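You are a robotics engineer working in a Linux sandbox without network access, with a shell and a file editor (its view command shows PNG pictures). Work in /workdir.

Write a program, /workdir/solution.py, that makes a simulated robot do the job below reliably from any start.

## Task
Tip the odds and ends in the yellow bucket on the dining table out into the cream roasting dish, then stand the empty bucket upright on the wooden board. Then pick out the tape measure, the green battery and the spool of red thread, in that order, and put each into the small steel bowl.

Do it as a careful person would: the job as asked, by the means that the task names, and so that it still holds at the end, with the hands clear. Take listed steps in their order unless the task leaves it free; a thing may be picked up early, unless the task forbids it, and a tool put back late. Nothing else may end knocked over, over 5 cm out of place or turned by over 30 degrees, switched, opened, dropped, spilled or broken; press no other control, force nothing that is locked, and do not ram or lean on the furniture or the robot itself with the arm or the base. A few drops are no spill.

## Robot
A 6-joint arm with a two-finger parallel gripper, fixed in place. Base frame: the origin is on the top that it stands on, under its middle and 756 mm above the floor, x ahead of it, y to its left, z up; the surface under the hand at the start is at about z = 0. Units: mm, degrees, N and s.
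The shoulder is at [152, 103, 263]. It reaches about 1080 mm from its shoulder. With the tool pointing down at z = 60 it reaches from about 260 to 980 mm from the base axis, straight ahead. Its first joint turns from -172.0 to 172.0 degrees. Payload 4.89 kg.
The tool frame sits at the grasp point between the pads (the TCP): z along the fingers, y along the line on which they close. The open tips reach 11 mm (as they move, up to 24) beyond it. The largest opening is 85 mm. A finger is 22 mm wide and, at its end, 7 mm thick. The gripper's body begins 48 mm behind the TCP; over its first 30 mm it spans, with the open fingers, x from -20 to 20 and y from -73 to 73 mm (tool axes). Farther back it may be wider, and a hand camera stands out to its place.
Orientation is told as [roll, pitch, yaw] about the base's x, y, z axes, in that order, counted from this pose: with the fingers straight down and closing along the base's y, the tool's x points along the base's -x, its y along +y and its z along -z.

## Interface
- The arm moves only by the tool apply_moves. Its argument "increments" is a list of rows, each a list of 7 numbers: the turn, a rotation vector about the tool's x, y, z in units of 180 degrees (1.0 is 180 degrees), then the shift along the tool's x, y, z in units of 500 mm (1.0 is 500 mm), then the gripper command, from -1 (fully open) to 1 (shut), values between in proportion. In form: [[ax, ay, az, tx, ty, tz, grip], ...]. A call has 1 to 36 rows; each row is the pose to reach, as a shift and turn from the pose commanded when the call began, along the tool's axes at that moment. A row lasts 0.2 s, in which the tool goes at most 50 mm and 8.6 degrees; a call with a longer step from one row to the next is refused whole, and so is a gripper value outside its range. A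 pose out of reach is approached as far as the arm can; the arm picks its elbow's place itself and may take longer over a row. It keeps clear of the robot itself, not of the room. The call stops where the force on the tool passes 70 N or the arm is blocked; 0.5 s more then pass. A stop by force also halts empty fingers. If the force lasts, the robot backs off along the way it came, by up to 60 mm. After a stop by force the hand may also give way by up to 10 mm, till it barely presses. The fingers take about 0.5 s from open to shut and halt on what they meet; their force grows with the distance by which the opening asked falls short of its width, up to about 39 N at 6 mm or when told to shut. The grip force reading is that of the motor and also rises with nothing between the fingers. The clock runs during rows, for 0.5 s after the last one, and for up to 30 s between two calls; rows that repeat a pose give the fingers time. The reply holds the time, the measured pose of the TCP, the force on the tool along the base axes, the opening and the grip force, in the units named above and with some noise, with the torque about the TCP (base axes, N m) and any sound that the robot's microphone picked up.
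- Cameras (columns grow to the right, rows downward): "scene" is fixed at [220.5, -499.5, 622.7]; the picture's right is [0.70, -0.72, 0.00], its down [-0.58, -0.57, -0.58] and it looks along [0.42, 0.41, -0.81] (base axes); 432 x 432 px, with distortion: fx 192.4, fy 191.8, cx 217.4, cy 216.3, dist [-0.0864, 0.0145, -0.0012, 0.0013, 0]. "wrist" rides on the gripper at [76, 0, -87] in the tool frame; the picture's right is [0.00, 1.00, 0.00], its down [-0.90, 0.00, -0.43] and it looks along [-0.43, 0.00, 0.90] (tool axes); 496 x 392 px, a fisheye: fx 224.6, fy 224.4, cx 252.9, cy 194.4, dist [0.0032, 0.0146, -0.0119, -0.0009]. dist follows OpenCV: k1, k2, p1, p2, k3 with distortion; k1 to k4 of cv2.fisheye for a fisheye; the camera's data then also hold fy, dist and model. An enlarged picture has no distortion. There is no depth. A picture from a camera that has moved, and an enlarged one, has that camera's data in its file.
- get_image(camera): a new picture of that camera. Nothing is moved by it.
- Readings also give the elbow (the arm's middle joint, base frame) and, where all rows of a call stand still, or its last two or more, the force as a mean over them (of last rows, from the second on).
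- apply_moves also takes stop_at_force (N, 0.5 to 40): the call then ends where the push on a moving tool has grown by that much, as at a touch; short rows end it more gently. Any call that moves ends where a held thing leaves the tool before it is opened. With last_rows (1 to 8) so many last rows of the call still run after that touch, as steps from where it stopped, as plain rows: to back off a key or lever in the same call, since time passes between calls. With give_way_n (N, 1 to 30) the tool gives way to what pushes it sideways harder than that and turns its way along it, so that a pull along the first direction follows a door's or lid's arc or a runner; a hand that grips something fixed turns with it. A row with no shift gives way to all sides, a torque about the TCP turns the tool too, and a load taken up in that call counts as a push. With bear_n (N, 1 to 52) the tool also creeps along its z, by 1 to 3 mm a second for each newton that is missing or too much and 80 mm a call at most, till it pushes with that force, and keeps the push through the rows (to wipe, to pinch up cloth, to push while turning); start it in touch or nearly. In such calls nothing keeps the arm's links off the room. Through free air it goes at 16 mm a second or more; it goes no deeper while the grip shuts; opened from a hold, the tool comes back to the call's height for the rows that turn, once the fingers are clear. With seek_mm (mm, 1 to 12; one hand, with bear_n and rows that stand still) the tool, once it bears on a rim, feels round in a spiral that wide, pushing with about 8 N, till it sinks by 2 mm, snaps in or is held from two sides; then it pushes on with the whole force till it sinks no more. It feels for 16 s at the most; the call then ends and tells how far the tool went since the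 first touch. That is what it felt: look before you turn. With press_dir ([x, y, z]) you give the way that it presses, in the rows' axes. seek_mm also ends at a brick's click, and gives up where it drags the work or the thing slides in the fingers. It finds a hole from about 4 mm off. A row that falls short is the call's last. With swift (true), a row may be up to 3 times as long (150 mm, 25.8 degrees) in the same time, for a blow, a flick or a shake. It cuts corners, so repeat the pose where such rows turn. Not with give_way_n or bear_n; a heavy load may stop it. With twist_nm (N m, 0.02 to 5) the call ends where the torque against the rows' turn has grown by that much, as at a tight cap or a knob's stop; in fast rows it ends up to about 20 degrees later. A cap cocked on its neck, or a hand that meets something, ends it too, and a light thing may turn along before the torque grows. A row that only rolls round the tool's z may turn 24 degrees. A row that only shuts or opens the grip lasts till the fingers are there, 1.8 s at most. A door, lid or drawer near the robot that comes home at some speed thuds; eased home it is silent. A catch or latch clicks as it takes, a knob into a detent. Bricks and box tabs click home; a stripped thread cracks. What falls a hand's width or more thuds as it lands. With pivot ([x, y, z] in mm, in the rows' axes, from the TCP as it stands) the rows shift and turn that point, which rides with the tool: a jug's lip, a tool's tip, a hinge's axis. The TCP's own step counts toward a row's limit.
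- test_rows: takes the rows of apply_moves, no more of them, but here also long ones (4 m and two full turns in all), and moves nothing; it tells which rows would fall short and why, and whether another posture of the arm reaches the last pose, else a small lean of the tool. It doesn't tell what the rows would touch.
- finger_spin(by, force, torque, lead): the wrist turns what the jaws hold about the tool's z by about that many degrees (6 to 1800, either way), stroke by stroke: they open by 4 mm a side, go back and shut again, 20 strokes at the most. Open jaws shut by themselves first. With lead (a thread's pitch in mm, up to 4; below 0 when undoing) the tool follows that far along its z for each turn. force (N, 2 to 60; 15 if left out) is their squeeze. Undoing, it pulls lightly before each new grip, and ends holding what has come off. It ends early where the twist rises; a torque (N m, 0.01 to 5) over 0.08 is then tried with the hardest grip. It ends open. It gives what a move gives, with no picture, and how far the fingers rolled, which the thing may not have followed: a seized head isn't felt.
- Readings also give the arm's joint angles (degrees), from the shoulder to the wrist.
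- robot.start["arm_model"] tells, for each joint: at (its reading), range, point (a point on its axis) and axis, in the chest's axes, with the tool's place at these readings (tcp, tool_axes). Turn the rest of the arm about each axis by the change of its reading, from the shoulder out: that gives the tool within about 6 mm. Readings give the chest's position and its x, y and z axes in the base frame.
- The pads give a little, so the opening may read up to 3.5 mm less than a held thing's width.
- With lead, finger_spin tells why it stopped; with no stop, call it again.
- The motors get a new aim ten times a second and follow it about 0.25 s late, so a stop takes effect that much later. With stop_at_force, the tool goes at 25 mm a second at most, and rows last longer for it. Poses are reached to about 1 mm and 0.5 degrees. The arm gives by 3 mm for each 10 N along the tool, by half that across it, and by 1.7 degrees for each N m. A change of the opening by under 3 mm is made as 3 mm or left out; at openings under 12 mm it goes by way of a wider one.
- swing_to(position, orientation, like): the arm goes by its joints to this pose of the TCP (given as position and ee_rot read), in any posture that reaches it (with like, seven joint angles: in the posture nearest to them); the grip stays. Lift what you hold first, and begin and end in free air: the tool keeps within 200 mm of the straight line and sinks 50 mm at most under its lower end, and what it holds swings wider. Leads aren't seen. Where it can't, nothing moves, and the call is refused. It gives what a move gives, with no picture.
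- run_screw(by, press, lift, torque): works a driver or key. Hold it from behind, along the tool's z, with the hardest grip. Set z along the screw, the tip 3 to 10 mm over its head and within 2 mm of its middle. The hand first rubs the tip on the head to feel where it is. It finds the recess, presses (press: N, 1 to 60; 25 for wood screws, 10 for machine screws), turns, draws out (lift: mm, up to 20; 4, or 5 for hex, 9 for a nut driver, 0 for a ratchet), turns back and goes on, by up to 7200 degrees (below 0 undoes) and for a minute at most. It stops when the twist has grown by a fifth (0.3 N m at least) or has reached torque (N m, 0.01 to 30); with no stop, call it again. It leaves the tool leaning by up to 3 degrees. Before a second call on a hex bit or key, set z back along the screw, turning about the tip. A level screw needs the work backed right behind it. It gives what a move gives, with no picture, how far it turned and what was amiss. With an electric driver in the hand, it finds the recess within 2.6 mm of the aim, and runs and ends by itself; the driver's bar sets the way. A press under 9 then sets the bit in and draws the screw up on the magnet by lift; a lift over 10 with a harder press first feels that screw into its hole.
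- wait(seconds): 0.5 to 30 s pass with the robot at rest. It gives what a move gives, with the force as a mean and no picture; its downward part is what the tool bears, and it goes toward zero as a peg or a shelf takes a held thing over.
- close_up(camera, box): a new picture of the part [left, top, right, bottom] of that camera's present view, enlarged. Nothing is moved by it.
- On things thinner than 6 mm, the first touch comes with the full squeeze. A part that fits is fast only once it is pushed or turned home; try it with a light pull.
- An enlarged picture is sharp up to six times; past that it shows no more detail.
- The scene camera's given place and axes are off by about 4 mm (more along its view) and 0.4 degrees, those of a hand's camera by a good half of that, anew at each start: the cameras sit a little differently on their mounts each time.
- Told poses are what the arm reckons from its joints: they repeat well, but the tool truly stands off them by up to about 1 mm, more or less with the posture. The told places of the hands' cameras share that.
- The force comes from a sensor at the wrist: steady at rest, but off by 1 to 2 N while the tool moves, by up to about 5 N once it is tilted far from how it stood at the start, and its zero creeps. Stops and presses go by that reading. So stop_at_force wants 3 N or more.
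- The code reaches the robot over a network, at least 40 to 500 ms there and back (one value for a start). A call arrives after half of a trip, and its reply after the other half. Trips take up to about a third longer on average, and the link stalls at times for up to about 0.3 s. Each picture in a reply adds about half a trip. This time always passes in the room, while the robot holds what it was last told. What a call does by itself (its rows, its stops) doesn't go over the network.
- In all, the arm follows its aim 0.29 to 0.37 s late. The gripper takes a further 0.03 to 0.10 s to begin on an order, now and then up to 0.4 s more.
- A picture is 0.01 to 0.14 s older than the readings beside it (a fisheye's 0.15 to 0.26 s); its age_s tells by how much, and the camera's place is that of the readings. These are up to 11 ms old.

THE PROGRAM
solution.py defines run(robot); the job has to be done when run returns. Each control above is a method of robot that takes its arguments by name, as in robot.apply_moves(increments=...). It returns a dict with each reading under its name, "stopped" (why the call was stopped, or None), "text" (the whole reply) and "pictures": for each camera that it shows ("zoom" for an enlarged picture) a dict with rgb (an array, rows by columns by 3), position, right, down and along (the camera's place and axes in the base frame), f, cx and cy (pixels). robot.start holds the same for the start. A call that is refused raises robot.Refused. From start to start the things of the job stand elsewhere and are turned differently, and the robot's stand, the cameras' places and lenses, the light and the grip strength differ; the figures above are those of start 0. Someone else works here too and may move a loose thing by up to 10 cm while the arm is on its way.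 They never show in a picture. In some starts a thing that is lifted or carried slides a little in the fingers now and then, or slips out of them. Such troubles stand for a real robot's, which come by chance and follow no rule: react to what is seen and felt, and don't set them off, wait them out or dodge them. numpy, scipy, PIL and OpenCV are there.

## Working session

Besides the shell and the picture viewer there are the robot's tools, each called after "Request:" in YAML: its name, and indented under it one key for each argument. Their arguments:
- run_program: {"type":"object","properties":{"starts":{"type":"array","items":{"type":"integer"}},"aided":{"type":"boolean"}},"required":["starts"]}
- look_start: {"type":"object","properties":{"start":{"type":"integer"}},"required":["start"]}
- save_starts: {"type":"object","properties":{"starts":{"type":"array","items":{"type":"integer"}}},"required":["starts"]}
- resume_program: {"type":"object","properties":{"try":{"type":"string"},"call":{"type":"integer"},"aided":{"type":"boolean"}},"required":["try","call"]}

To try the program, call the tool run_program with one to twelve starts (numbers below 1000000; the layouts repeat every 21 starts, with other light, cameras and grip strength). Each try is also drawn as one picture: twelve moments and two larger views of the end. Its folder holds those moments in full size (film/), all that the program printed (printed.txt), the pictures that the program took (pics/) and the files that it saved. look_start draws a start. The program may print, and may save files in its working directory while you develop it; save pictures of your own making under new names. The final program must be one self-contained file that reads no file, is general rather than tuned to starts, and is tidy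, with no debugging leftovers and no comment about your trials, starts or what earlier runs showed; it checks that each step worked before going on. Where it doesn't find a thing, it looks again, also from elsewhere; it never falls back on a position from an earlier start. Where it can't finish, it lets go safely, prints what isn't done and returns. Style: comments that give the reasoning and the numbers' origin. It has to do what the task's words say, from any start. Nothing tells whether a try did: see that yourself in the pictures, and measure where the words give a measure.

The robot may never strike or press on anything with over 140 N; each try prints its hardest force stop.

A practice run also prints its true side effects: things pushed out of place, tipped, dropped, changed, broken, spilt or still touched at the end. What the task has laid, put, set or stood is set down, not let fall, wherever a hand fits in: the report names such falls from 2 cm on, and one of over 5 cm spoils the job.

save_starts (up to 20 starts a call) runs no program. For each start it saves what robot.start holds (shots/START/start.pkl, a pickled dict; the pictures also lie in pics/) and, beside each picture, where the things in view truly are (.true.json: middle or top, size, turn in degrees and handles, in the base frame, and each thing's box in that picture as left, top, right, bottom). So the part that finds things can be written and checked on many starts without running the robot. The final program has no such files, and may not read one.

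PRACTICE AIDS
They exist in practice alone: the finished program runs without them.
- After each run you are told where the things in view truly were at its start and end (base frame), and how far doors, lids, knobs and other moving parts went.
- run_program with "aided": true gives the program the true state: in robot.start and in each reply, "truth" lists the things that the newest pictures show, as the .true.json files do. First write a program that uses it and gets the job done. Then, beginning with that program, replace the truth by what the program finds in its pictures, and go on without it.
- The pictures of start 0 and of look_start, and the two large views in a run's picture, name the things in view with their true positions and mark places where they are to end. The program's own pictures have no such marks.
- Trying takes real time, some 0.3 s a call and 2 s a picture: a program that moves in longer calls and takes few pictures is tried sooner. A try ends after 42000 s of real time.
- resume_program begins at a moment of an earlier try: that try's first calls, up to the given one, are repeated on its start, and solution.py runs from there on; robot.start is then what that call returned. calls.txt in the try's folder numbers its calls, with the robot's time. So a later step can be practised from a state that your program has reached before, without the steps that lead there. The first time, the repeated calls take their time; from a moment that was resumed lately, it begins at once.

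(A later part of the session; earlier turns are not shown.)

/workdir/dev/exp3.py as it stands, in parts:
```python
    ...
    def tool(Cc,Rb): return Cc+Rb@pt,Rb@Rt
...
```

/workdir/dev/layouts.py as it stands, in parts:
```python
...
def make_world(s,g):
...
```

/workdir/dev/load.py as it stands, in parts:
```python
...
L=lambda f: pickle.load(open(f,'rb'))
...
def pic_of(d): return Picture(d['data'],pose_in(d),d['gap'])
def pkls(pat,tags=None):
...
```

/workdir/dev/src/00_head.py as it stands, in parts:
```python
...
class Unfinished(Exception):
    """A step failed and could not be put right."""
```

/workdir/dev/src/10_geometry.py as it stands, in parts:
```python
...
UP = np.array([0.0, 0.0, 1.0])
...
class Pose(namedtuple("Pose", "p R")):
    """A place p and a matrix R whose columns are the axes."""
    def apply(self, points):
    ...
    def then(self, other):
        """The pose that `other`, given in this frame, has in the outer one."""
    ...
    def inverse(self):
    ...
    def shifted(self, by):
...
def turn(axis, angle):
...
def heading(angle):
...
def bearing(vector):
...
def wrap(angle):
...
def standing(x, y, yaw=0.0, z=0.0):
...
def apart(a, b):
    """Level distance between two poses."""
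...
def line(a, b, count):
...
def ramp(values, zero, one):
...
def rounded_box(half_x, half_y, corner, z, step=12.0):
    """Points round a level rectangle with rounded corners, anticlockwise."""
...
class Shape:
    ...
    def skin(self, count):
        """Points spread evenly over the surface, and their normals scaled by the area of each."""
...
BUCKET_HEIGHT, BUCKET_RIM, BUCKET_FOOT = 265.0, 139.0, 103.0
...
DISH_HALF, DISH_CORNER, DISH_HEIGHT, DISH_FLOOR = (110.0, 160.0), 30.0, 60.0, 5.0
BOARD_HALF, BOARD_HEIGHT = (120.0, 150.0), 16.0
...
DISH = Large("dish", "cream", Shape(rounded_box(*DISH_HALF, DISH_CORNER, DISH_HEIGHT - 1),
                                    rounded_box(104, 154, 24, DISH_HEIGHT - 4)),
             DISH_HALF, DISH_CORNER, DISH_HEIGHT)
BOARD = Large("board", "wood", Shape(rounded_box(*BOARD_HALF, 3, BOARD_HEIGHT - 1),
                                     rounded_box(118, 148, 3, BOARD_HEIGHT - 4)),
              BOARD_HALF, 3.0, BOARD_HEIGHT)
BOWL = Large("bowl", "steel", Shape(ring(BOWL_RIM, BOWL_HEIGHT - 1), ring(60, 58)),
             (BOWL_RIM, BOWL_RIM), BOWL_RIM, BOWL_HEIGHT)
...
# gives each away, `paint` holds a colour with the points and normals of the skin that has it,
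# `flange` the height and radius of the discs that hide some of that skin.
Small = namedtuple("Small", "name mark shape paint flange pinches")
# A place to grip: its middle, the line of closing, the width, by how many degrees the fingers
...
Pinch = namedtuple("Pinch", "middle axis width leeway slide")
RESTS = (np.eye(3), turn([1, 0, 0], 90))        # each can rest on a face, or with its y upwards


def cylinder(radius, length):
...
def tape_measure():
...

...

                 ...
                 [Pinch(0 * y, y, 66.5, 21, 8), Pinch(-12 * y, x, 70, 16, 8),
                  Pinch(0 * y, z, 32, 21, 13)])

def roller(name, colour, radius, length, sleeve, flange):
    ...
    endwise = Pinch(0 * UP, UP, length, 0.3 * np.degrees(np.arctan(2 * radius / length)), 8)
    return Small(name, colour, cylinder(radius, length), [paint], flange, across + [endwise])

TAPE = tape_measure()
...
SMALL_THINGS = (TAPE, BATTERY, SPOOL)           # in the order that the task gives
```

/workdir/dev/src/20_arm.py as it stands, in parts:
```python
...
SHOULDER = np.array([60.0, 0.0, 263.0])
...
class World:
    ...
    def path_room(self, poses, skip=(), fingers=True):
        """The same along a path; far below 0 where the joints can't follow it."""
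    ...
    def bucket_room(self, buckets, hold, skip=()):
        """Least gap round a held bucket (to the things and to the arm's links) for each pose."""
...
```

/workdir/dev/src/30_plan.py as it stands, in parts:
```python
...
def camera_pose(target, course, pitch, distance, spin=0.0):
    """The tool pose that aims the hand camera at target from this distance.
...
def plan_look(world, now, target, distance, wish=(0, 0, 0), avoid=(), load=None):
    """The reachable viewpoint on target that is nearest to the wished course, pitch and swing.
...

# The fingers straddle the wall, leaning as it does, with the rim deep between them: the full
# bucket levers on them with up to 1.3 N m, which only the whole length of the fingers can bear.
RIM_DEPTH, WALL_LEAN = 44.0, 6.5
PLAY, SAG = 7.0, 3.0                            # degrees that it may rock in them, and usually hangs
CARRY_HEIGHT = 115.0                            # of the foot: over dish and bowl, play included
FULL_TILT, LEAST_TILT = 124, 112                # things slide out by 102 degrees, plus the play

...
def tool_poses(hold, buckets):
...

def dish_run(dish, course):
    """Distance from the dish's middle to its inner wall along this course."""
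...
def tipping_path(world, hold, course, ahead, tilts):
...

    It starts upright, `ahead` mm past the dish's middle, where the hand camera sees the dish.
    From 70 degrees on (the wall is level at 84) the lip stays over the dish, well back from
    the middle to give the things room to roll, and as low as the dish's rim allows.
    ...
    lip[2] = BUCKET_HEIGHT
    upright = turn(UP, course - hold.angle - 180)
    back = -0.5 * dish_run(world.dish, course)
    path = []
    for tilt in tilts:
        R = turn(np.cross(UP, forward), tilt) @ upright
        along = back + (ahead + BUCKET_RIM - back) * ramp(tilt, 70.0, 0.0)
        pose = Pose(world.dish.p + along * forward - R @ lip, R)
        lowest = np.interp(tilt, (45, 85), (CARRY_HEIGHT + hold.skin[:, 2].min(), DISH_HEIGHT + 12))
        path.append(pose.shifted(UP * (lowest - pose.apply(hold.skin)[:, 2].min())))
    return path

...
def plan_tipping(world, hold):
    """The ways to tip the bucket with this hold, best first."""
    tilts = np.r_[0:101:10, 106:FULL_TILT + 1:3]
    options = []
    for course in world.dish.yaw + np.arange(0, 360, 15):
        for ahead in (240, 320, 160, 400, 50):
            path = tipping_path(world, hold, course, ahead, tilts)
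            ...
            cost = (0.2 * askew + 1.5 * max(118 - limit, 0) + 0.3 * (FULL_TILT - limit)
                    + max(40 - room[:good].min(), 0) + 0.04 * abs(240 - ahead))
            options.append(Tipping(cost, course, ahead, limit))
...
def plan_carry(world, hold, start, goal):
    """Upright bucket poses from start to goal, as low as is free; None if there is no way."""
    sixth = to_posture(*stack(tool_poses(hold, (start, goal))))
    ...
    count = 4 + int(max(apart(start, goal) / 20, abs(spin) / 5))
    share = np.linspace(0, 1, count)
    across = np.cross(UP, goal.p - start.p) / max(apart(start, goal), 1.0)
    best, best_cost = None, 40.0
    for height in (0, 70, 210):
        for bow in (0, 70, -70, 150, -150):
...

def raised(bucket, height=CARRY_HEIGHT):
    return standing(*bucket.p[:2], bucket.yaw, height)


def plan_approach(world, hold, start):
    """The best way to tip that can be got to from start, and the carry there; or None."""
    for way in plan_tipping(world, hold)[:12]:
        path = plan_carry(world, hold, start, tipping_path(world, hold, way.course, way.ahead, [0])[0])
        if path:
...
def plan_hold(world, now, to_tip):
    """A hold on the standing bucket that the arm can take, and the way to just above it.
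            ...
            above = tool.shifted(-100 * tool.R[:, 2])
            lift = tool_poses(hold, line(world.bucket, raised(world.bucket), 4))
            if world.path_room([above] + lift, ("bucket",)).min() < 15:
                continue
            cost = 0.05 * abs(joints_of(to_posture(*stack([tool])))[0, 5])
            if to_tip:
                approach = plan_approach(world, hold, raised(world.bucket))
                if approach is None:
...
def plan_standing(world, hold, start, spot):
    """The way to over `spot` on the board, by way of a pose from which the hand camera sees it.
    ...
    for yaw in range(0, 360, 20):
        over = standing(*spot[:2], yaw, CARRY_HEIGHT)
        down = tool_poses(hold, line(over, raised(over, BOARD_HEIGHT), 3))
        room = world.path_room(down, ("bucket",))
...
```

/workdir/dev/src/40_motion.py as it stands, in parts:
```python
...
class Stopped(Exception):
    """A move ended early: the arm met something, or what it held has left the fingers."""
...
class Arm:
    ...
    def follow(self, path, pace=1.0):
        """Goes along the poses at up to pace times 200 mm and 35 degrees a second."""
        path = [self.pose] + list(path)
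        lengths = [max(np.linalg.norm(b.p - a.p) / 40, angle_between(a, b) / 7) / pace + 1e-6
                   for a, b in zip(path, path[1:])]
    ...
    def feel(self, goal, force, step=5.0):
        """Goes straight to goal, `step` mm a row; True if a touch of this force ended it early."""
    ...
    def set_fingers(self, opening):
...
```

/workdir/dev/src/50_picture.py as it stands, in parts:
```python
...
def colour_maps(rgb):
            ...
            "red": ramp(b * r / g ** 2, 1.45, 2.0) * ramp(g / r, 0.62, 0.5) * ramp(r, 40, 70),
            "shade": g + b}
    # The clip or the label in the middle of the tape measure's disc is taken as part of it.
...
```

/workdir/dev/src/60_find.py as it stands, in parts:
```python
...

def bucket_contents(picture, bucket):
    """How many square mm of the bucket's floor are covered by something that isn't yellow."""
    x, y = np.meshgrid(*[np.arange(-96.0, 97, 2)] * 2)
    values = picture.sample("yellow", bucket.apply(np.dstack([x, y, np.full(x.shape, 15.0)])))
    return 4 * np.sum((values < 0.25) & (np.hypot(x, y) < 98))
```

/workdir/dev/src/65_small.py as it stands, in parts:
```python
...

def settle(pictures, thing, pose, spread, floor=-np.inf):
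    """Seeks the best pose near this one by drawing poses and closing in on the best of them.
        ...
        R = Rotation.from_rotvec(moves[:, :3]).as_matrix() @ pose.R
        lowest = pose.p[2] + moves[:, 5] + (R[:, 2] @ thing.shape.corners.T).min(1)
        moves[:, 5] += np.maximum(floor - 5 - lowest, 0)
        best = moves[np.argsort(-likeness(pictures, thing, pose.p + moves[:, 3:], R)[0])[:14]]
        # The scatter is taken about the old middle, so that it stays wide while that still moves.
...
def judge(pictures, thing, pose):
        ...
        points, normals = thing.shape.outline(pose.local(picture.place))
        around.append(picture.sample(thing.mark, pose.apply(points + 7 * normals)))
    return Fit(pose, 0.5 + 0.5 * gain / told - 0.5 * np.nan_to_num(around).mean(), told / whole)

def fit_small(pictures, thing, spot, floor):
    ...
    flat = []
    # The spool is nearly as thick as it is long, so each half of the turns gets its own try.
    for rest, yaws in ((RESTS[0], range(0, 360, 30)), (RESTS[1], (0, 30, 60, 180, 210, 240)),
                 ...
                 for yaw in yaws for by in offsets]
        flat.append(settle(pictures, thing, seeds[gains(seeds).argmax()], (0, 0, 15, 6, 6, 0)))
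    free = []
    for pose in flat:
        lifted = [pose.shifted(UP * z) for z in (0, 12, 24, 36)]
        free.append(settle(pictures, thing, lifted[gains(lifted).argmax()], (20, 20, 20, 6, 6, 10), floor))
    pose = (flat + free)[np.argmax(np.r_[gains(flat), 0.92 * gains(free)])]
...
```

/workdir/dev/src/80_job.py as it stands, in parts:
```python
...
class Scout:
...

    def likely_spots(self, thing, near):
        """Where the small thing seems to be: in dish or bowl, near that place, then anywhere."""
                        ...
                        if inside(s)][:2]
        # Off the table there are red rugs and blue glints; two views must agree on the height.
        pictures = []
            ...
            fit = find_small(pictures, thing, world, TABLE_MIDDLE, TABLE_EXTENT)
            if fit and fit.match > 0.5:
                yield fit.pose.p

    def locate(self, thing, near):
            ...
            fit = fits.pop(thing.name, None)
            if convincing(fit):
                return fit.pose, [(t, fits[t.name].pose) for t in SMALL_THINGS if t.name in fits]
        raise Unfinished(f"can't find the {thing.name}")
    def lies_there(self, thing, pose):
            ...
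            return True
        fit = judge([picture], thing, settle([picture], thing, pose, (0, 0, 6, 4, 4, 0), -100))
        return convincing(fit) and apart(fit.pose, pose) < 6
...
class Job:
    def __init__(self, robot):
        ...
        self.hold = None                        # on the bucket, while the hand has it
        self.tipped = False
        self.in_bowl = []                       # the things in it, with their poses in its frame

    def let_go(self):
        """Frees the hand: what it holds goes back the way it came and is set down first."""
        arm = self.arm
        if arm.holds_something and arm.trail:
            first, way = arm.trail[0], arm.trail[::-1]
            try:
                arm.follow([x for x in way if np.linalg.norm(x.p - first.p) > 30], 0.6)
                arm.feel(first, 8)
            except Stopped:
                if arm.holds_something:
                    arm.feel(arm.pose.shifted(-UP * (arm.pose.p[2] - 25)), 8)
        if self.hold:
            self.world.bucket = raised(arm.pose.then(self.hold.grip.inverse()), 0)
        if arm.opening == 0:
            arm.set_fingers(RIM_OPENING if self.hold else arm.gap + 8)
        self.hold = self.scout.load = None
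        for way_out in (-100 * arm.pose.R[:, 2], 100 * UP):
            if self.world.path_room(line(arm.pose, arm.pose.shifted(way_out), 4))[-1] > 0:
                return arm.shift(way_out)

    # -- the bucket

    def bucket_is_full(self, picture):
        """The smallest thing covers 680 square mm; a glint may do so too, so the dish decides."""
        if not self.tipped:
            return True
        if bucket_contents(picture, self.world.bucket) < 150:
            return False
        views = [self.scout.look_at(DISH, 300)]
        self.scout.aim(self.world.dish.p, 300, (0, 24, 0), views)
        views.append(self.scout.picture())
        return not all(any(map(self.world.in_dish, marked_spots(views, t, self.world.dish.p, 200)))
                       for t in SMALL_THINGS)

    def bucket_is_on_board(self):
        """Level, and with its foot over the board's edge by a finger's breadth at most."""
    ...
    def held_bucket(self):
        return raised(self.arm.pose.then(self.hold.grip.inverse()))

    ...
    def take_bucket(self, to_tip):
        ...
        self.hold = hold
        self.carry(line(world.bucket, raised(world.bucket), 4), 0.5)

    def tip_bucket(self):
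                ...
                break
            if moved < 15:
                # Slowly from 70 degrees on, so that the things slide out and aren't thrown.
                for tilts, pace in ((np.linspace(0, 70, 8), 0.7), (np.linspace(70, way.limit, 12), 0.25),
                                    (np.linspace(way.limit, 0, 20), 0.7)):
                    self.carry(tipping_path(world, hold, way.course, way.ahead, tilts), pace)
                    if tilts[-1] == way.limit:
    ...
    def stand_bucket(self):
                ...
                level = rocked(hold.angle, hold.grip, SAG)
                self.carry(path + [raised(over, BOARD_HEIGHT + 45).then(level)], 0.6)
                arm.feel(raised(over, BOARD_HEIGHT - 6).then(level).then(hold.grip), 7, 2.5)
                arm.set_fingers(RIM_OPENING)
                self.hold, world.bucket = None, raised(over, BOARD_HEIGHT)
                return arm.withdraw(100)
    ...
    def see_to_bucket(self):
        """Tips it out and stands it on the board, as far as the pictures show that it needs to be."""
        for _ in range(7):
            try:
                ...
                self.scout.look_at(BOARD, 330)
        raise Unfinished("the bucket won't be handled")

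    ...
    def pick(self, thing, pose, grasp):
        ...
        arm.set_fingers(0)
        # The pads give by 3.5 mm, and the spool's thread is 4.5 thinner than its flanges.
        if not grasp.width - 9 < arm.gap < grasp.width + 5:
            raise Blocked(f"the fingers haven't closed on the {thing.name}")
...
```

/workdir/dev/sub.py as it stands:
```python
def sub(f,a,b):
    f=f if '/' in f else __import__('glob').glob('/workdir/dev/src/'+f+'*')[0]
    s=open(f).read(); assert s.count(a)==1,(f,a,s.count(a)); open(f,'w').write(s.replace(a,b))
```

```bash
cd /workdir; python3 - <<'E'
exec(open('dev/sub.py').read())
sub('30','''# The fingers straddle the wall, leaning as it does, with the rim deep between them: the full
# bucket levers on them with up to 1.3 N m, which only the whole length of the fingers can bear.
RIM_DEPTH, WALL_LEAN = 44.0, 6.5
''','''# The fingers straddle the wall, leaning as it does, with the rim deep between them. Upright,
# the full bucket (7.5 N, 138 mm from the wall) would pry a weak grip open. Its weight acts some
# 155 mm below the fingers, so carrying it at a slant halves that lever.
RIM_DEPTH, WALL_LEAN, SLANT = 44.0, 6.5, 25.0
''')
sub('30','''def dish_run(dish, course):''','''def at_height(hold, bucket, lowest=None):
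    """The pose moved up or down till its lowest point is at this height, or as when carried."""
    lowest = CARRY_HEIGHT + hold.skin[:, 2].min() if lowest is None else lowest
    return bucket.shifted(UP * (lowest - bucket.apply(hold.skin)[:, 2].min()))


def lifting_path(hold, bucket, slant):
    """Bucket poses that slant it while the table still bears its far edge, and then lift it."""
    edge = -BUCKET_FOOT * heading(hold.angle)
    turns = [turn(np.cross(UP, edge), angle) for angle in np.linspace(0, slant, 4)]
    path = [bucket.then(Pose(edge - R @ edge, R)) for R in turns]
    return path + line(path[-1], at_height(hold, path[-1]), 4)[1:]


def dish_run(dish, course):''')
sub('30','''    It starts upright, `ahead` mm past the dish's middle, where the hand camera sees the dish.
''','''    It starts with its lip `ahead` mm past the dish's middle, where the hand camera sees the dish.
''')
sub('30','''        along = back + (ahead + BUCKET_RIM - back) * ramp(tilt, 70.0, 0.0)
        pose = Pose(world.dish.p + along * forward - R @ lip, R)
        lowest = np.interp(tilt, (45, 85), (CARRY_HEIGHT + hold.skin[:, 2].min(), DISH_HEIGHT + 12))
        path.append(pose.shifted(UP * (lowest - pose.apply(hold.skin)[:, 2].min())))
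''','''        along = np.interp(tilt, (SLANT, 72), (ahead, back))
        lowest = np.interp(tilt, (50, 85), (CARRY_ROOM, DISH_HEIGHT + 12))
        path.append(at_height(hold, Pose(world.dish.p + along * forward - R @ lip, R), lowest))
''')
sub('30','''def at_height(hold, bucket, lowest=None):
    """The pose moved up or down till its lowest point is at this height, or as when carried."""
    lowest = CARRY_HEIGHT + hold.skin[:, 2].min() if lowest is None else lowest
''','''def at_height(hold, bucket, lowest=CARRY_ROOM):
    """The pose moved up or down till the bucket's lowest point, play included, is this high."""
''')
sub('30','''CARRY_HEIGHT = 115.0                            # of the foot: over dish and bowl, play included
''','''CARRY_ROOM = 90.0                               # under the carried bucket: 30 over dish and bowl
''')
sub('30','''    tilts = np.r_[0:101:10, 106:FULL_TILT + 1:3]''','''    tilts = np.r_[np.linspace(SLANT, 100, 9), 106:FULL_TILT + 1:3]''')
sub('30','''for ahead in (240, 320, 160, 400, 50):''','''for ahead in (440, 360, 280, 190):''')
sub('30','''0.04 * abs(240 - ahead))''','''0.08 * (440 - ahead))''')
sub('30','''    """Upright bucket poses from start to goal, as low as is free; None if there is no way."""''','''    """Bucket poses from start to goal, as low as is free; None if there is no way."""''')
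sub('30','''    share = np.linspace(0, 1, count)
    across = np.cross(UP, goal.p - start.p) / max(apart(start, goal), 1.0)
''','''    share = np.linspace(0, 1, count)
    unturned = line(start, Pose(goal.p, turn(UP, -spin) @ goal.R), count)
    across = np.cross(UP, goal.p - start.p) / max(apart(start, goal), 1.0)
''')
sub('30','''            path = []
            for s in share:
                x, y, z = start.p + s * (goal.p - start.p) + bow * np.sin(np.pi * s) * across
                path.append(standing(x, y, start.yaw + s * spin, z + height))
''','''            path = [Pose(x.p + bow * np.sin(np.pi * s) * across + height * UP, turn(UP, s * spin) @ x.R)
                    for s, x in zip(share, unturned)]
''')
sub('30','''def raised(bucket, height=CARRY_HEIGHT):
    return standing(*bucket.p[:2], bucket.yaw, height)
''','''def upright(bucket, height):
    return standing(*bucket.p[:2], bucket.yaw, height)
''')
sub('30','''    upright = turn(UP, course - hold.angle - 180)
''','''    facing = turn(UP, course - hold.angle - 180)
''')
sub('30','tilt) @ upright','tilt) @ facing')
sub('30','way.course, way.ahead, [0])[0])','way.course, way.ahead, [SLANT])[0])')
sub('30','''            lift = tool_poses(hold, line(world.bucket, raised(world.bucket), 4))
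            if world.path_room([above] + lift, ("bucket",)).min() < 15:
                continue
''','''            lift = lifting_path(hold, world.bucket, SLANT * to_tip)
            if (world.path_room([above] + tool_poses(hold, lift), ("bucket",)).min() < 15
                    or world.bucket_room(lift[3:], hold, ("table", "board", "dish", "bowl")).min() < 5):
                continue
''')
sub('30','plan_approach(world, hold, raised(world.bucket))','plan_approach(world, hold, lift[-1])')
sub('30','''        over = standing(*spot[:2], yaw, CARRY_HEIGHT)
        down = tool_poses(hold, line(over, raised(over, BOARD_HEIGHT), 3))''','''        over = at_height(hold, standing(*spot[:2], yaw))
        down = tool_poses(hold, line(over, upright(over, BOARD_HEIGHT), 3))''')
E
cat > dev/t.py <<'E'
exec(open('/workdir/dev/load.py').read())
import layouts, multiprocessing as mp
D0=L('runs/015_start4/p036.pkl'); LENS=pic_of(D0)
def visible(w,hold,b,thing,pose):
    t=b.then(hold.grip); M=LENS.tool.then(t.inverse())
    hid=LENS.cover(M.apply(b.apply(hold.skin)))|np.isnan(LENS.maps['shade'])
    uv=LENS.project(M.apply(pose.apply(rounded_box(*thing.half,thing.corner,thing.top)))).round().astype(int)
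    ok=(uv>=0).all(1)&(uv<[496,392]).all(1); return (ok&~hid[uv[:,1].clip(0,391),uv[:,0].clip(0,495)]).mean()
def one(s):
    w=layouts.make_world(s,globals()); t=time.time()
    now=camera_pose([500,-250,0],-30,0,630)
    try:
        look=plan_look(w,now,w.bucket.p+[0,0,265],300)
        hold,path=plan_hold(w,look[-1],True)
        way,c=plan_approach(w,hold,lifting_path(hold,w.bucket,SLANT)[-1]); hov=c[-1]
        st=plan_standing(w,hold,hov,w.board.p)
        return '%d %d cost %.0f askew %.0f ahead %d lim %d dz %d vis %.2f | st %d dz %d vis %.2f %.1fs'%(s,hold.angle,way.cost,90-abs(wrap(2*(way.course-w.dish.yaw)))/2,way.ahead,way.limit,max(b.p[2] for b in c)-c[0].p[2],visible(w,hold,hov,DISH,w.dish),apart(st[0][-1],st[1]),max(b.p[2] for b in st[0])-st[0][0].p[2],visible(w,hold,st[0][-1],BOARD,w.board),time.time()-t)
    except Exception as e: return '%d FAIL %r'%(s,e)
with mp.Pool(2) as p: print(*p.map(one,range(21)),sep='\n')
E
OMP_NUM_THREADS=1 python3 dev/t.py
```

```text
0 -35 cost 4 askew 15 ahead 440 lim 121 dz 0 vis 0.67 | st 170 dz 0 vis 0.70 3.3s
1 -35 cost 0 askew 0 ahead 440 lim 124 dz 0 vis 0.64 | st 170 dz 0 vis 0.61 3.4s
2 35 cost 9 askew 45 ahead 440 lim 124 dz 0 vis 0.68 | st 170 dz 0 vis 0.62 2.4s
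3 35 cost 15 askew 75 ahead 440 lim 124 dz 0 vis 0.67 | st 170 dz 0 vis 0.61 1.8s
4 35 cost 0 askew 0 ahead 440 lim 124 dz 0 vis 0.64 | st 170 dz 0 vis 0.61 2.7s
5 -35 cost 6 askew 30 ahead 440 lim 124 dz 0 vis 0.68 | st 169 dz 0 vis 0.63 3.5s
6 35 cost 2 askew 0 ahead 440 lim 118 dz 0 vis 0.64 | st 169 dz 0 vis 0.71 2.4s
7 -35 cost 2 askew 0 ahead 440 lim 118 dz 0 vis 0.64 | st 170 dz 0 vis 0.70 3.2s
8 35 cost 0 askew 0 ahead 440 lim 124 dz 0 vis 0.64 | st 170 dz 0 vis 0.69 2.4s
9 -35 cost 9 askew 45 ahead 440 lim 124 dz 0 vis 0.68 | st 169 dz 0 vis 0.63 3.1s
10 35 cost 9 askew 45 ahead 440 lim 124 dz 0 vis 0.68 | st 170 dz 0 vis 0.62 2.4s
11 35 cost 7 askew 30 ahead 440 lim 121 dz 0 vis 0.61 | st 170 dz 0 vis 0.69 2.4s
12 -35 cost 1 askew 0 ahead 440 lim 121 dz 0 vis 0.64 | st 170 dz 0 vis 0.70 3.1s
13 -35 cost 14 askew 60 ahead 440 lim 118 dz 0 vis 0.67 | st 169 dz 0 vis 0.63 3.4s
14 35 cost 1 askew 0 ahead 440 lim 121 dz 0 vis 0.64 | st 170 dz 0 vis 0.69 2.4s
15 35 cost 8 askew 30 ahead 440 lim 118 dz 0 vis 0.61 | st 170 dz 0 vis 0.69 2.4s
16 -35 cost 0 askew 0 ahead 440 lim 124 dz 0 vis 0.64 | st 170 dz 0 vis 0.70 3.2s
17 -35 cost 0 askew 0 ahead 440 lim 124 dz 0 vis 0.64 | st 170 dz 0 vis 0.70 3.0s
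18 -35 cost 1 askew 0 ahead 440 lim 121 dz 0 vis 0.64 | st 170 dz 0 vis 0.70 3.0s
19 -35 cost 6 askew 30 ahead 440 lim 124 dz 0 vis 0.68 | st 169 dz 0 vis 0.63 3.7s
20 -35 cost 1 askew 0 ahead 440 lim 121 dz 0 vis 0.64 | st 170 dz 0 vis 0.70 3.2s
```

```bash
cd /workdir; cat > dev/t2.py <<'E'
exec(open('/workdir/dev/load.py').read())
o={0:[],1:[]}
for d in pkls('01[3-9]*'):
    if not d['who'].startswith('look_at_bucket'): continue
    p=pic_of(d); T=d['truth']['bucket']
    if T.get('tilt',0)>3 or p.axes[2,2]>-0.95: continue
    b=standing(*T['centre'][:2],0,T['centre'][2]-133); full=b.p[2]<8
    x, y = np.meshgrid(*[np.arange(-96.0, 97, 2)] * 2); P=b.apply(np.dstack([x, y, np.full(x.shape, 15.0)])); m=np.hypot(x,y)<98
    sh=p.sample('shade',P); med=np.nanmedian(sh[m]); uv=p.project(P).round().astype(int); r=cv2.GaussianBlur(p.rgb[...,0].astype(np.float32),(0,0),.7)[uv[...,1],uv[...,0]]
    o[int(full)].append('%s:%d/%d/%d/%d'%(d['name'][:-4],bucket_contents(p,b),4*np.sum((sh<.5*med)&m),4*np.sum((r<.45*np.median(r[m]))&m),4*np.sum((p.sample('red',P)>.5)&m)))
print('empty',*o[0]); print('full',*o[1])
E
python3 dev/t2.py
```

```text
empty 26:0/7556/2116/0 1:0/5104/332/0 1:0/5820/1832/0 10:4/10004/2980/0 10:28/10244/3076/0 26:0/8100/2324/0 26:0/7876/2632/0 3:0/4828/56/0 11:0/7696/1896/0 13:0/10176/1076/0 2:28/10532/2732/0 2:136/10616/2532/0 3:0/4452/104/0 5:1532/10824/4832/0 5:1740/11156/4892/0 5:1764/11092/5204/0 5:1944/11092/5012/0 5:1804/10964/4680/0 5:1368/11000/4280/0
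full 26:1260/3388/3404/0 1:1388/4176/3588/0 10:1320/9364/5632/0 26:1108/3776/3824/0 3:844/10012/6800/0 3:1852/1352/2228/0 11:1000/5504/3616/0 13:2264/7528/4600/0 2:2516/9916/5196/0 3:980/9860/6280/0 4:880/9520/5244/0 5:3780/9672/5412/0
```

```bash
cd /workdir; cat > dev/t2.py <<'E'
exec(open('/workdir/dev/load.py').read())
o={0:[],1:[]}
for d in pkls('01[3-9]*'):
    if not d['who'].startswith('look_at_bucket'): continue
    p=pic_of(d); T=d['truth']['bucket']
    if T.get('tilt',0)>3 or p.axes[2,2]>-0.95: continue
    b=standing(*T['centre'][:2],0,T['centre'][2]-133); full=b.p[2]<8
    x, y = np.meshgrid(*[np.arange(-96.0, 97, 2)] * 2); P=b.apply(np.dstack([x, y, np.full(x.shape, 15.0)])); m=np.hypot(x,y)<98
    uv=p.project(P).round().astype(int); r,g,bb=(cv2.GaussianBlur(p.rgb.astype(np.float32),(0,0),.7)+6)[uv[...,1],uv[...,0]].transpose(2,0,1)
    med=np.median((bb/r)[m])
    o[int(full)].append('%s:%d/%d/%d(%.2f)'%(d['name'][:-4],4*np.sum((bb/r>.4)&m),4*np.sum((bb/r>med+.25)&m),4*np.sum((bb/r>.5)&m),med))
print('empty',*o[0]); print('full',*o[1])
E
python3 dev/t2.py
```

```text
empty 26:0/0/0(0.22) 1:0/0/0(0.24) 1:0/0/0(0.24) 10:0/0/0(0.25) 10:0/0/0(0.26) 26:0/0/0(0.22) 26:0/0/0(0.22) 3:0/0/0(0.21) 11:0/0/0(0.22) 13:0/0/0(0.31) 2:0/0/0(0.31) 2:0/0/0(0.31) 3:0/0/0(0.21) 5:0/0/0(0.29) 5:0/0/0(0.28) 5:0/0/0(0.29) 5:0/0/0(0.28) 5:0/0/0(0.29) 5:0/0/0(0.28)
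full 26:1768/1476/944(0.18) 1:1920/1304/980(0.21) 10:2508/1164/872(0.22) 26:1592/1312/740(0.18) 3:1136/860/524(0.18) 3:2024/1892/1556(0.17) 11:1548/1096/780(0.20) 13:2804/2168/1828(0.22) 2:2544/1800/1604(0.23) 3:1160/920/600(0.19) 4:2372/840/680(0.23) 5:2440/2124/1848(0.21)
```

```bash
cd /workdir; python3 - <<'E'
exec(open('dev/sub.py').read())
def between(f,a,b,new):
    f=__import__('glob').glob('/workdir/dev/src/'+f+'*')[0]; s=open(f).read(); i=s.index(a); j=s.index(b,i); open(f,'w').write(s[:i]+new+s[j:])
open('dev/sub.py','a').write('''
def between(f,a,b,new):
    f=__import__('glob').glob('/workdir/dev/src/'+f+'*')[0]; s=open(f).read(); assert s.count(a)==1,(a,s.count(a)); i=s.index(a); j=s.index(b,i) if b else len(s); open(f,'w').write(s[:i]+new+s[j:])
''')
sub('30','for ahead in (440, 360, 280, 190):','for ahead in (400, 320, 240, 160):')
sub('30','0.08 * (440 - ahead))','0.1 * (400 - ahead))')
sub('50','''            "shade": g + b}''','''            "grey": ramp(b / r, 0.35, 0.5),
            "shade": g + b}''')
between('60','def bucket_contents(','\n\n\n' if 0 else '    return 4 * np.sum((values <','''def bucket_contents(picture, bucket):
    """How many square mm of the bucket's floor are covered; even in shade it has no grey in it."""
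    x, y = np.meshgrid(*[np.arange(-96.0, 97, 2)] * 2)
    values = picture.sample("grey", bucket.apply(np.dstack([x, y, np.full(x.shape, 15.0)])))
''')
sub('60','np.sum((values < 0.25) &','np.sum((values > 0.5) &')
# arm
sub('40','''        path = [self.pose] + list(path)
''','''        path = [self.pose, *path]
''')
# rests
sub('10','''Small = namedtuple("Small", "name mark shape paint flange pinches")''','''Small = namedtuple("Small", "name mark shape paint flange pinches rests perch")''')
sub('10','''# `flange` the height and radius of the discs that hide some of that skin.
''','''# `flange` the height and radius of the discs that hide some of that skin. `rests` are the
# attitudes in which it can lie still, `perch` how high above the floor it may do so.
''')
sub('10','''RESTS = (np.eye(3), turn([1, 0, 0], 90))        # each can rest on a face, or with its y upwards
''','''ON_FACE, ON_SIDE = np.eye(3), turn([1, 0, 0], 90)
''')
sub('10','''                  Pinch(0 * y, z, 32, 21, 13)])''','''                  Pinch(0 * y, z, 32, 21, 13)],
                 [ON_FACE] + [ON_SIDE @ turn(z, a) for a in (0, 90, 180, 270)], 4.0)''')
sub('10','''    return Small(name, colour, cylinder(radius, length), [paint], flange, across + [endwise])''',
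'''    # The spool is nearly as thick as it is long, so lying gets two tries, a quarter turn apart.
    return Small(name, colour, cylinder(radius, length), [paint], flange, across + [endwise],
                 [ON_FACE, ON_SIDE, turn(UP, 90) @ ON_SIDE], 55.0)''')
sub('65','def settle(pictures, thing, pose, spread, floor=-np.inf):','def settle(pictures, thing, pose, spread, floor=None):')
sub('65','''        lowest = pose.p[2] + moves[:, 5] + (R[:, 2] @ thing.shape.corners.T).min(1)
        moves[:, 5] += np.maximum(floor - 5 - lowest, 0)
''','''        if floor is not None:
            height = pose.p[2] + moves[:, 5] + (R[:, 2] @ thing.shape.corners.T).min(1) - floor
            moves[:, 5] += height.clip(-5, thing.perch) - height
''')
between('65','    # The spool is nearly as thick as it is long, so each half','        flat.append(settle','''    for rest in thing.rests:
        height = floor - (thing.shape.corners @ rest[2]).min()
        yaws = range(0, 360, 30) if thing is TAPE else (-30, 0, 30)
        seeds = [Pose(np.r_[spot[:2], height] + by, turn(UP, yaw) @ rest)
                 for yaw in yaws for by in offsets]
''')
sub('65','''    free = []
    for pose in flat:
        lifted = [pose.shifted(UP * z) for z in (0, 12, 24, 36)]
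''','''    free = []
    for k in np.argsort(-gains(flat))[:3]:
        lifted = [flat[k].shifted(UP * z) for z in np.arange(0, thing.perch, 12)]
''')
sub('65','''        around.append(picture.sample(thing.mark, pose.apply(points + 7 * normals)))
    return Fit(pose, 0.5 + 0.5 * gain / told - 0.5 * np.nan_to_num(around).mean(), told / whole)''',
'''        around += [picture.sample(thing.mark, pose.apply(points + out * normals)) for out in (7, 20)]
    return Fit(pose, 0.5 + 0.5 * gain / told - 1.5 * np.nan_to_num(around).mean(), told / whole)''')
sub('80','settle([picture], thing, pose, (0, 0, 6, 4, 4, 0), -100)','settle([picture], thing, pose, (0, 0, 6, 4, 4, 0))')
# scout
between('80','    def likely_spots(self','        # Off the table','''    def views_into(self, vessel):
        """Pictures of the dish or bowl from above, and then from two sides: from straight above,
        a standing spool shows no red and a tape measure on its edge no blue."""
        distance = 300 if vessel is DISH else 230
        views = [self.look_at(vessel, distance)]
        yield views[0]
        place = getattr(self.world, vessel.name).p
        for side in (-60, 90):
            self.aim(place, distance, (bearing(place - SHOULDER) + side, 36, 0), views)
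            views.append(self.picture())
            yield views[-1]

    def spots_in(self, vessel, thing, picture):
        inside = self.world.in_dish if vessel is DISH else self.world.in_bowl
        spots = marked_spots([picture], thing, getattr(self.world, vessel.name).p, 200)
        return [spot for spot in spots if inside(spot)]

    def likely_spots(self, thing, near):
        """Where the small thing seems to be: in dish or bowl, near that place, then anywhere."""
        world = self.world
        for vessel in sorted((DISH, BOWL), key=lambda v: np.linalg.norm(getattr(world, v.name).p - near)):
            for picture in self.views_into(vessel):
                yield from self.spots_in(vessel, thing, picture)[:2]
''')
sub('80','''            if fit and fit.match > 0.5:
                yield fit.pose.p''','''            if convincing(fit):
                yield fit.pose.p''')
# job
between('80','    def let_go(self):','    # -- the bucket','''    def let_go(self):
        """Frees the hand: what it holds goes back the way it came and is set down first."""
        arm = self.arm
        if arm.holds_something and len(arm.trail) > 3:
            first = arm.trail[0]
            try:
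                # It may hang lower than it did, so the way ends 40 mm up and the rest is felt.
                arm.follow([x.shifted(40 * UP * ramp(apart(x, first), 250, 150))
                            for x in arm.trail[::-1]], 0.6)
                arm.feel(first, 8 if self.hold else 4, 3.0)
            except Stopped:
                if arm.holds_something:
                    arm.feel(arm.pose.shifted(-UP * (arm.pose.p[2] - 25)), 8)
        if self.hold:
            self.world.bucket = upright(self.held_bucket(), 0)
        if arm.opening == 0:
            arm.set_fingers(RIM_OPENING if self.hold else arm.gap + 8)
        self.hold = self.scout.load = None
        for way_out in (-100 * arm.pose.R[:, 2], 100 * UP):
            if self.world.path_room(line(arm.pose, arm.pose.shifted(way_out), 4))[-1] > 0:
                return arm.shift(way_out)

''')
between('80','    def bucket_is_full(self','    def bucket_is_on_board','''    def bucket_is_full(self, picture):
        """The smallest thing covers 680 square mm; a glint may do so too, so the dish decides."""
        if not self.tipped:
            return True
        if bucket_contents(picture, self.world.bucket) < 200:
            return False
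        views = list(self.scout.views_into(DISH))
        return not all(any(self.scout.spots_in(DISH, thing, view) for view in views)
                       for thing in SMALL_THINGS)

''')
sub('80','''        return raised(self.arm.pose.then(self.hold.grip.inverse()))''','''        return self.arm.pose.then(self.hold.grip.inverse())''')
sub('80','''        self.carry(line(world.bucket, raised(world.bucket), 4), 0.5)
''','''        self.carry(lifting_path(hold, world.bucket, SLANT * to_tip), 0.5)
''')
sub('80','''            if moved < 15:
                # Slowly from 70 degrees on, so that the things slide out and aren't thrown.
                for tilts, pace in ((np.linspace(0, 70, 8), 0.7), (np.linspace(70, way.limit, 12), 0.25),
                                    (np.linspace(way.limit, 0, 20), 0.7)):
''','''            # With the lip deep between them the fingers stand 14 mm apart; once it has slid down
            # to the pads, 7. The hold is then too short to be trusted, if a better one can be had.
            if self.arm.gap < 11 and self.new_holds < 2:
                self.new_holds += 1
                raise Stopped("the bucket has slid in the fingers")
            if moved < 15:
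                # Slowly from 70 degrees on, so that the things slide out and aren't thrown.
                for tilts, pace in ((np.linspace(SLANT, 70, 8), 0.7), (np.linspace(70, way.limit, 12), 0.25),
                                    (np.linspace(way.limit, SLANT, 20), 0.7)):
''')
sub('80','''        self.tipped = False
''','''        self.new_holds = 0                      # how often it was put back for a better one
        self.tipped = False
''')
sub('80','raised(over, BOARD_HEIGHT + 45)','upright(over, BOARD_HEIGHT + 55)')
sub('80','raised(over, BOARD_HEIGHT - 6)','upright(over, BOARD_HEIGHT - 6)')
sub('80','None, raised(over, BOARD_HEIGHT)','None, upright(over, BOARD_HEIGHT)')
between('80','        for _ in range(7):','        raise Unfinished("the bucket won','''        troubled = False
        for _ in range(7):
            try:
                picture = self.scout.look_at_bucket()
                if troubled:
                    self.scout.look_at(DISH, 300)
                    self.scout.look_at(BOARD, 330)
                troubled, full = False, self.bucket_is_full(picture)
                if not full and self.bucket_is_on_board():
                    return
                self.take_bucket(full)
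                if full:
                    self.tip_bucket()
                self.stand_bucket()
            except Stopped as trouble:
                print("Trying again:", trouble)
                troubled = True
                self.let_go()
''')
sub('80','''        # The pads give by 3.5 mm, and the spool's thread is 4.5 thinner than its flanges.
        if not grasp.width - 9 < arm.gap < grasp.width + 5:''','''        # The pads give by 3.5 mm, the spool's thread is 4.5 thinner than its flanges, and a
        # weak grip may leave the thing a little askew.
        if not grasp.width - 9 < arm.gap < 1.15 * grasp.width + 3:''')
E
grep -n "raised(\|CARRY_HEIGHT\|RESTS" dev/src/*; OMP_NUM_THREADS=1 python3 dev/t6.py '014*' 015_start{2,3,11,13} | sed 's/ s[01]\.[0-9]*//g'
```

```text
1:107 B *tap [-5  0  1] m0.82 t173
1:187 B *tap [ 1 -1  7] m0.92 t19 | bat [ 0 -2  1] m0.98 t81 | spo [ 0 -1  1] m0.92 t93
10:173 B *tap [0 1 8] m0.89 t160 | bat [1 0 0] m0.96 t75
26:179 B tap [-2  2  0] m0.87 t0 | bat [-1 -1  2] m0.94 t87 | *spo [ 2 -9 -7] m0.89 t91
3:221 D *bat [0 3 7] m0.94 t73 | spo [0 0 0] m0.98 t110
2:133 B tap [ 3  1 -1] m0.86 t0 | *bat [  2   1 -10] m0.84 t84
11:95 B *tap [-17  18   7] m0.85 t67
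13:190 T *spo [ -76 -452   48] m0.79 t99
13:218 T *spo [-142 -582   51] m0.61 t57
13:240 T *spo [-113 -507   47] m0.71 t100
13:272 T *spo [ -47 -526   50] m0.62 t106
13:362 T *spo [ -54 -535   47] m0.58 t104
13:387 T *spo [ -96 -558   47] m0.64 t78
13:419 T *spo [-407 -209  -10] m0.57 t90
61 pairs
```

```bash
cd /workdir && wc -l dev/src/*.py && cat dev/build.sh
```

```text
   21 dev/src/00_head.py
  240 dev/src/10_geometry.py
  243 dev/src/20_arm.py
  278 dev/src/30_plan.py
  188 dev/src/35_grasp.py
  112 dev/src/40_motion.py
   95 dev/src/50_picture.py
  153 dev/src/60_find.py
  121 dev/src/65_small.py
  476 dev/src/80_job.py
 1927 total
#!/bin/bash
# build.sh final | dev | FILE
cd /workdir
case $1 in
 final) cat dev/src/[0-9]*.py > solution.py;;
 dev) cat dev/src/[0-9]*.py dev/shim.py dev/devrun.py > solution.py;;
 *) cat dev/src/[0-9]*.py dev/shim.py $1 > solution.py;;
esac
python3 -m py_compile solution.py && wc -l solution.py
```

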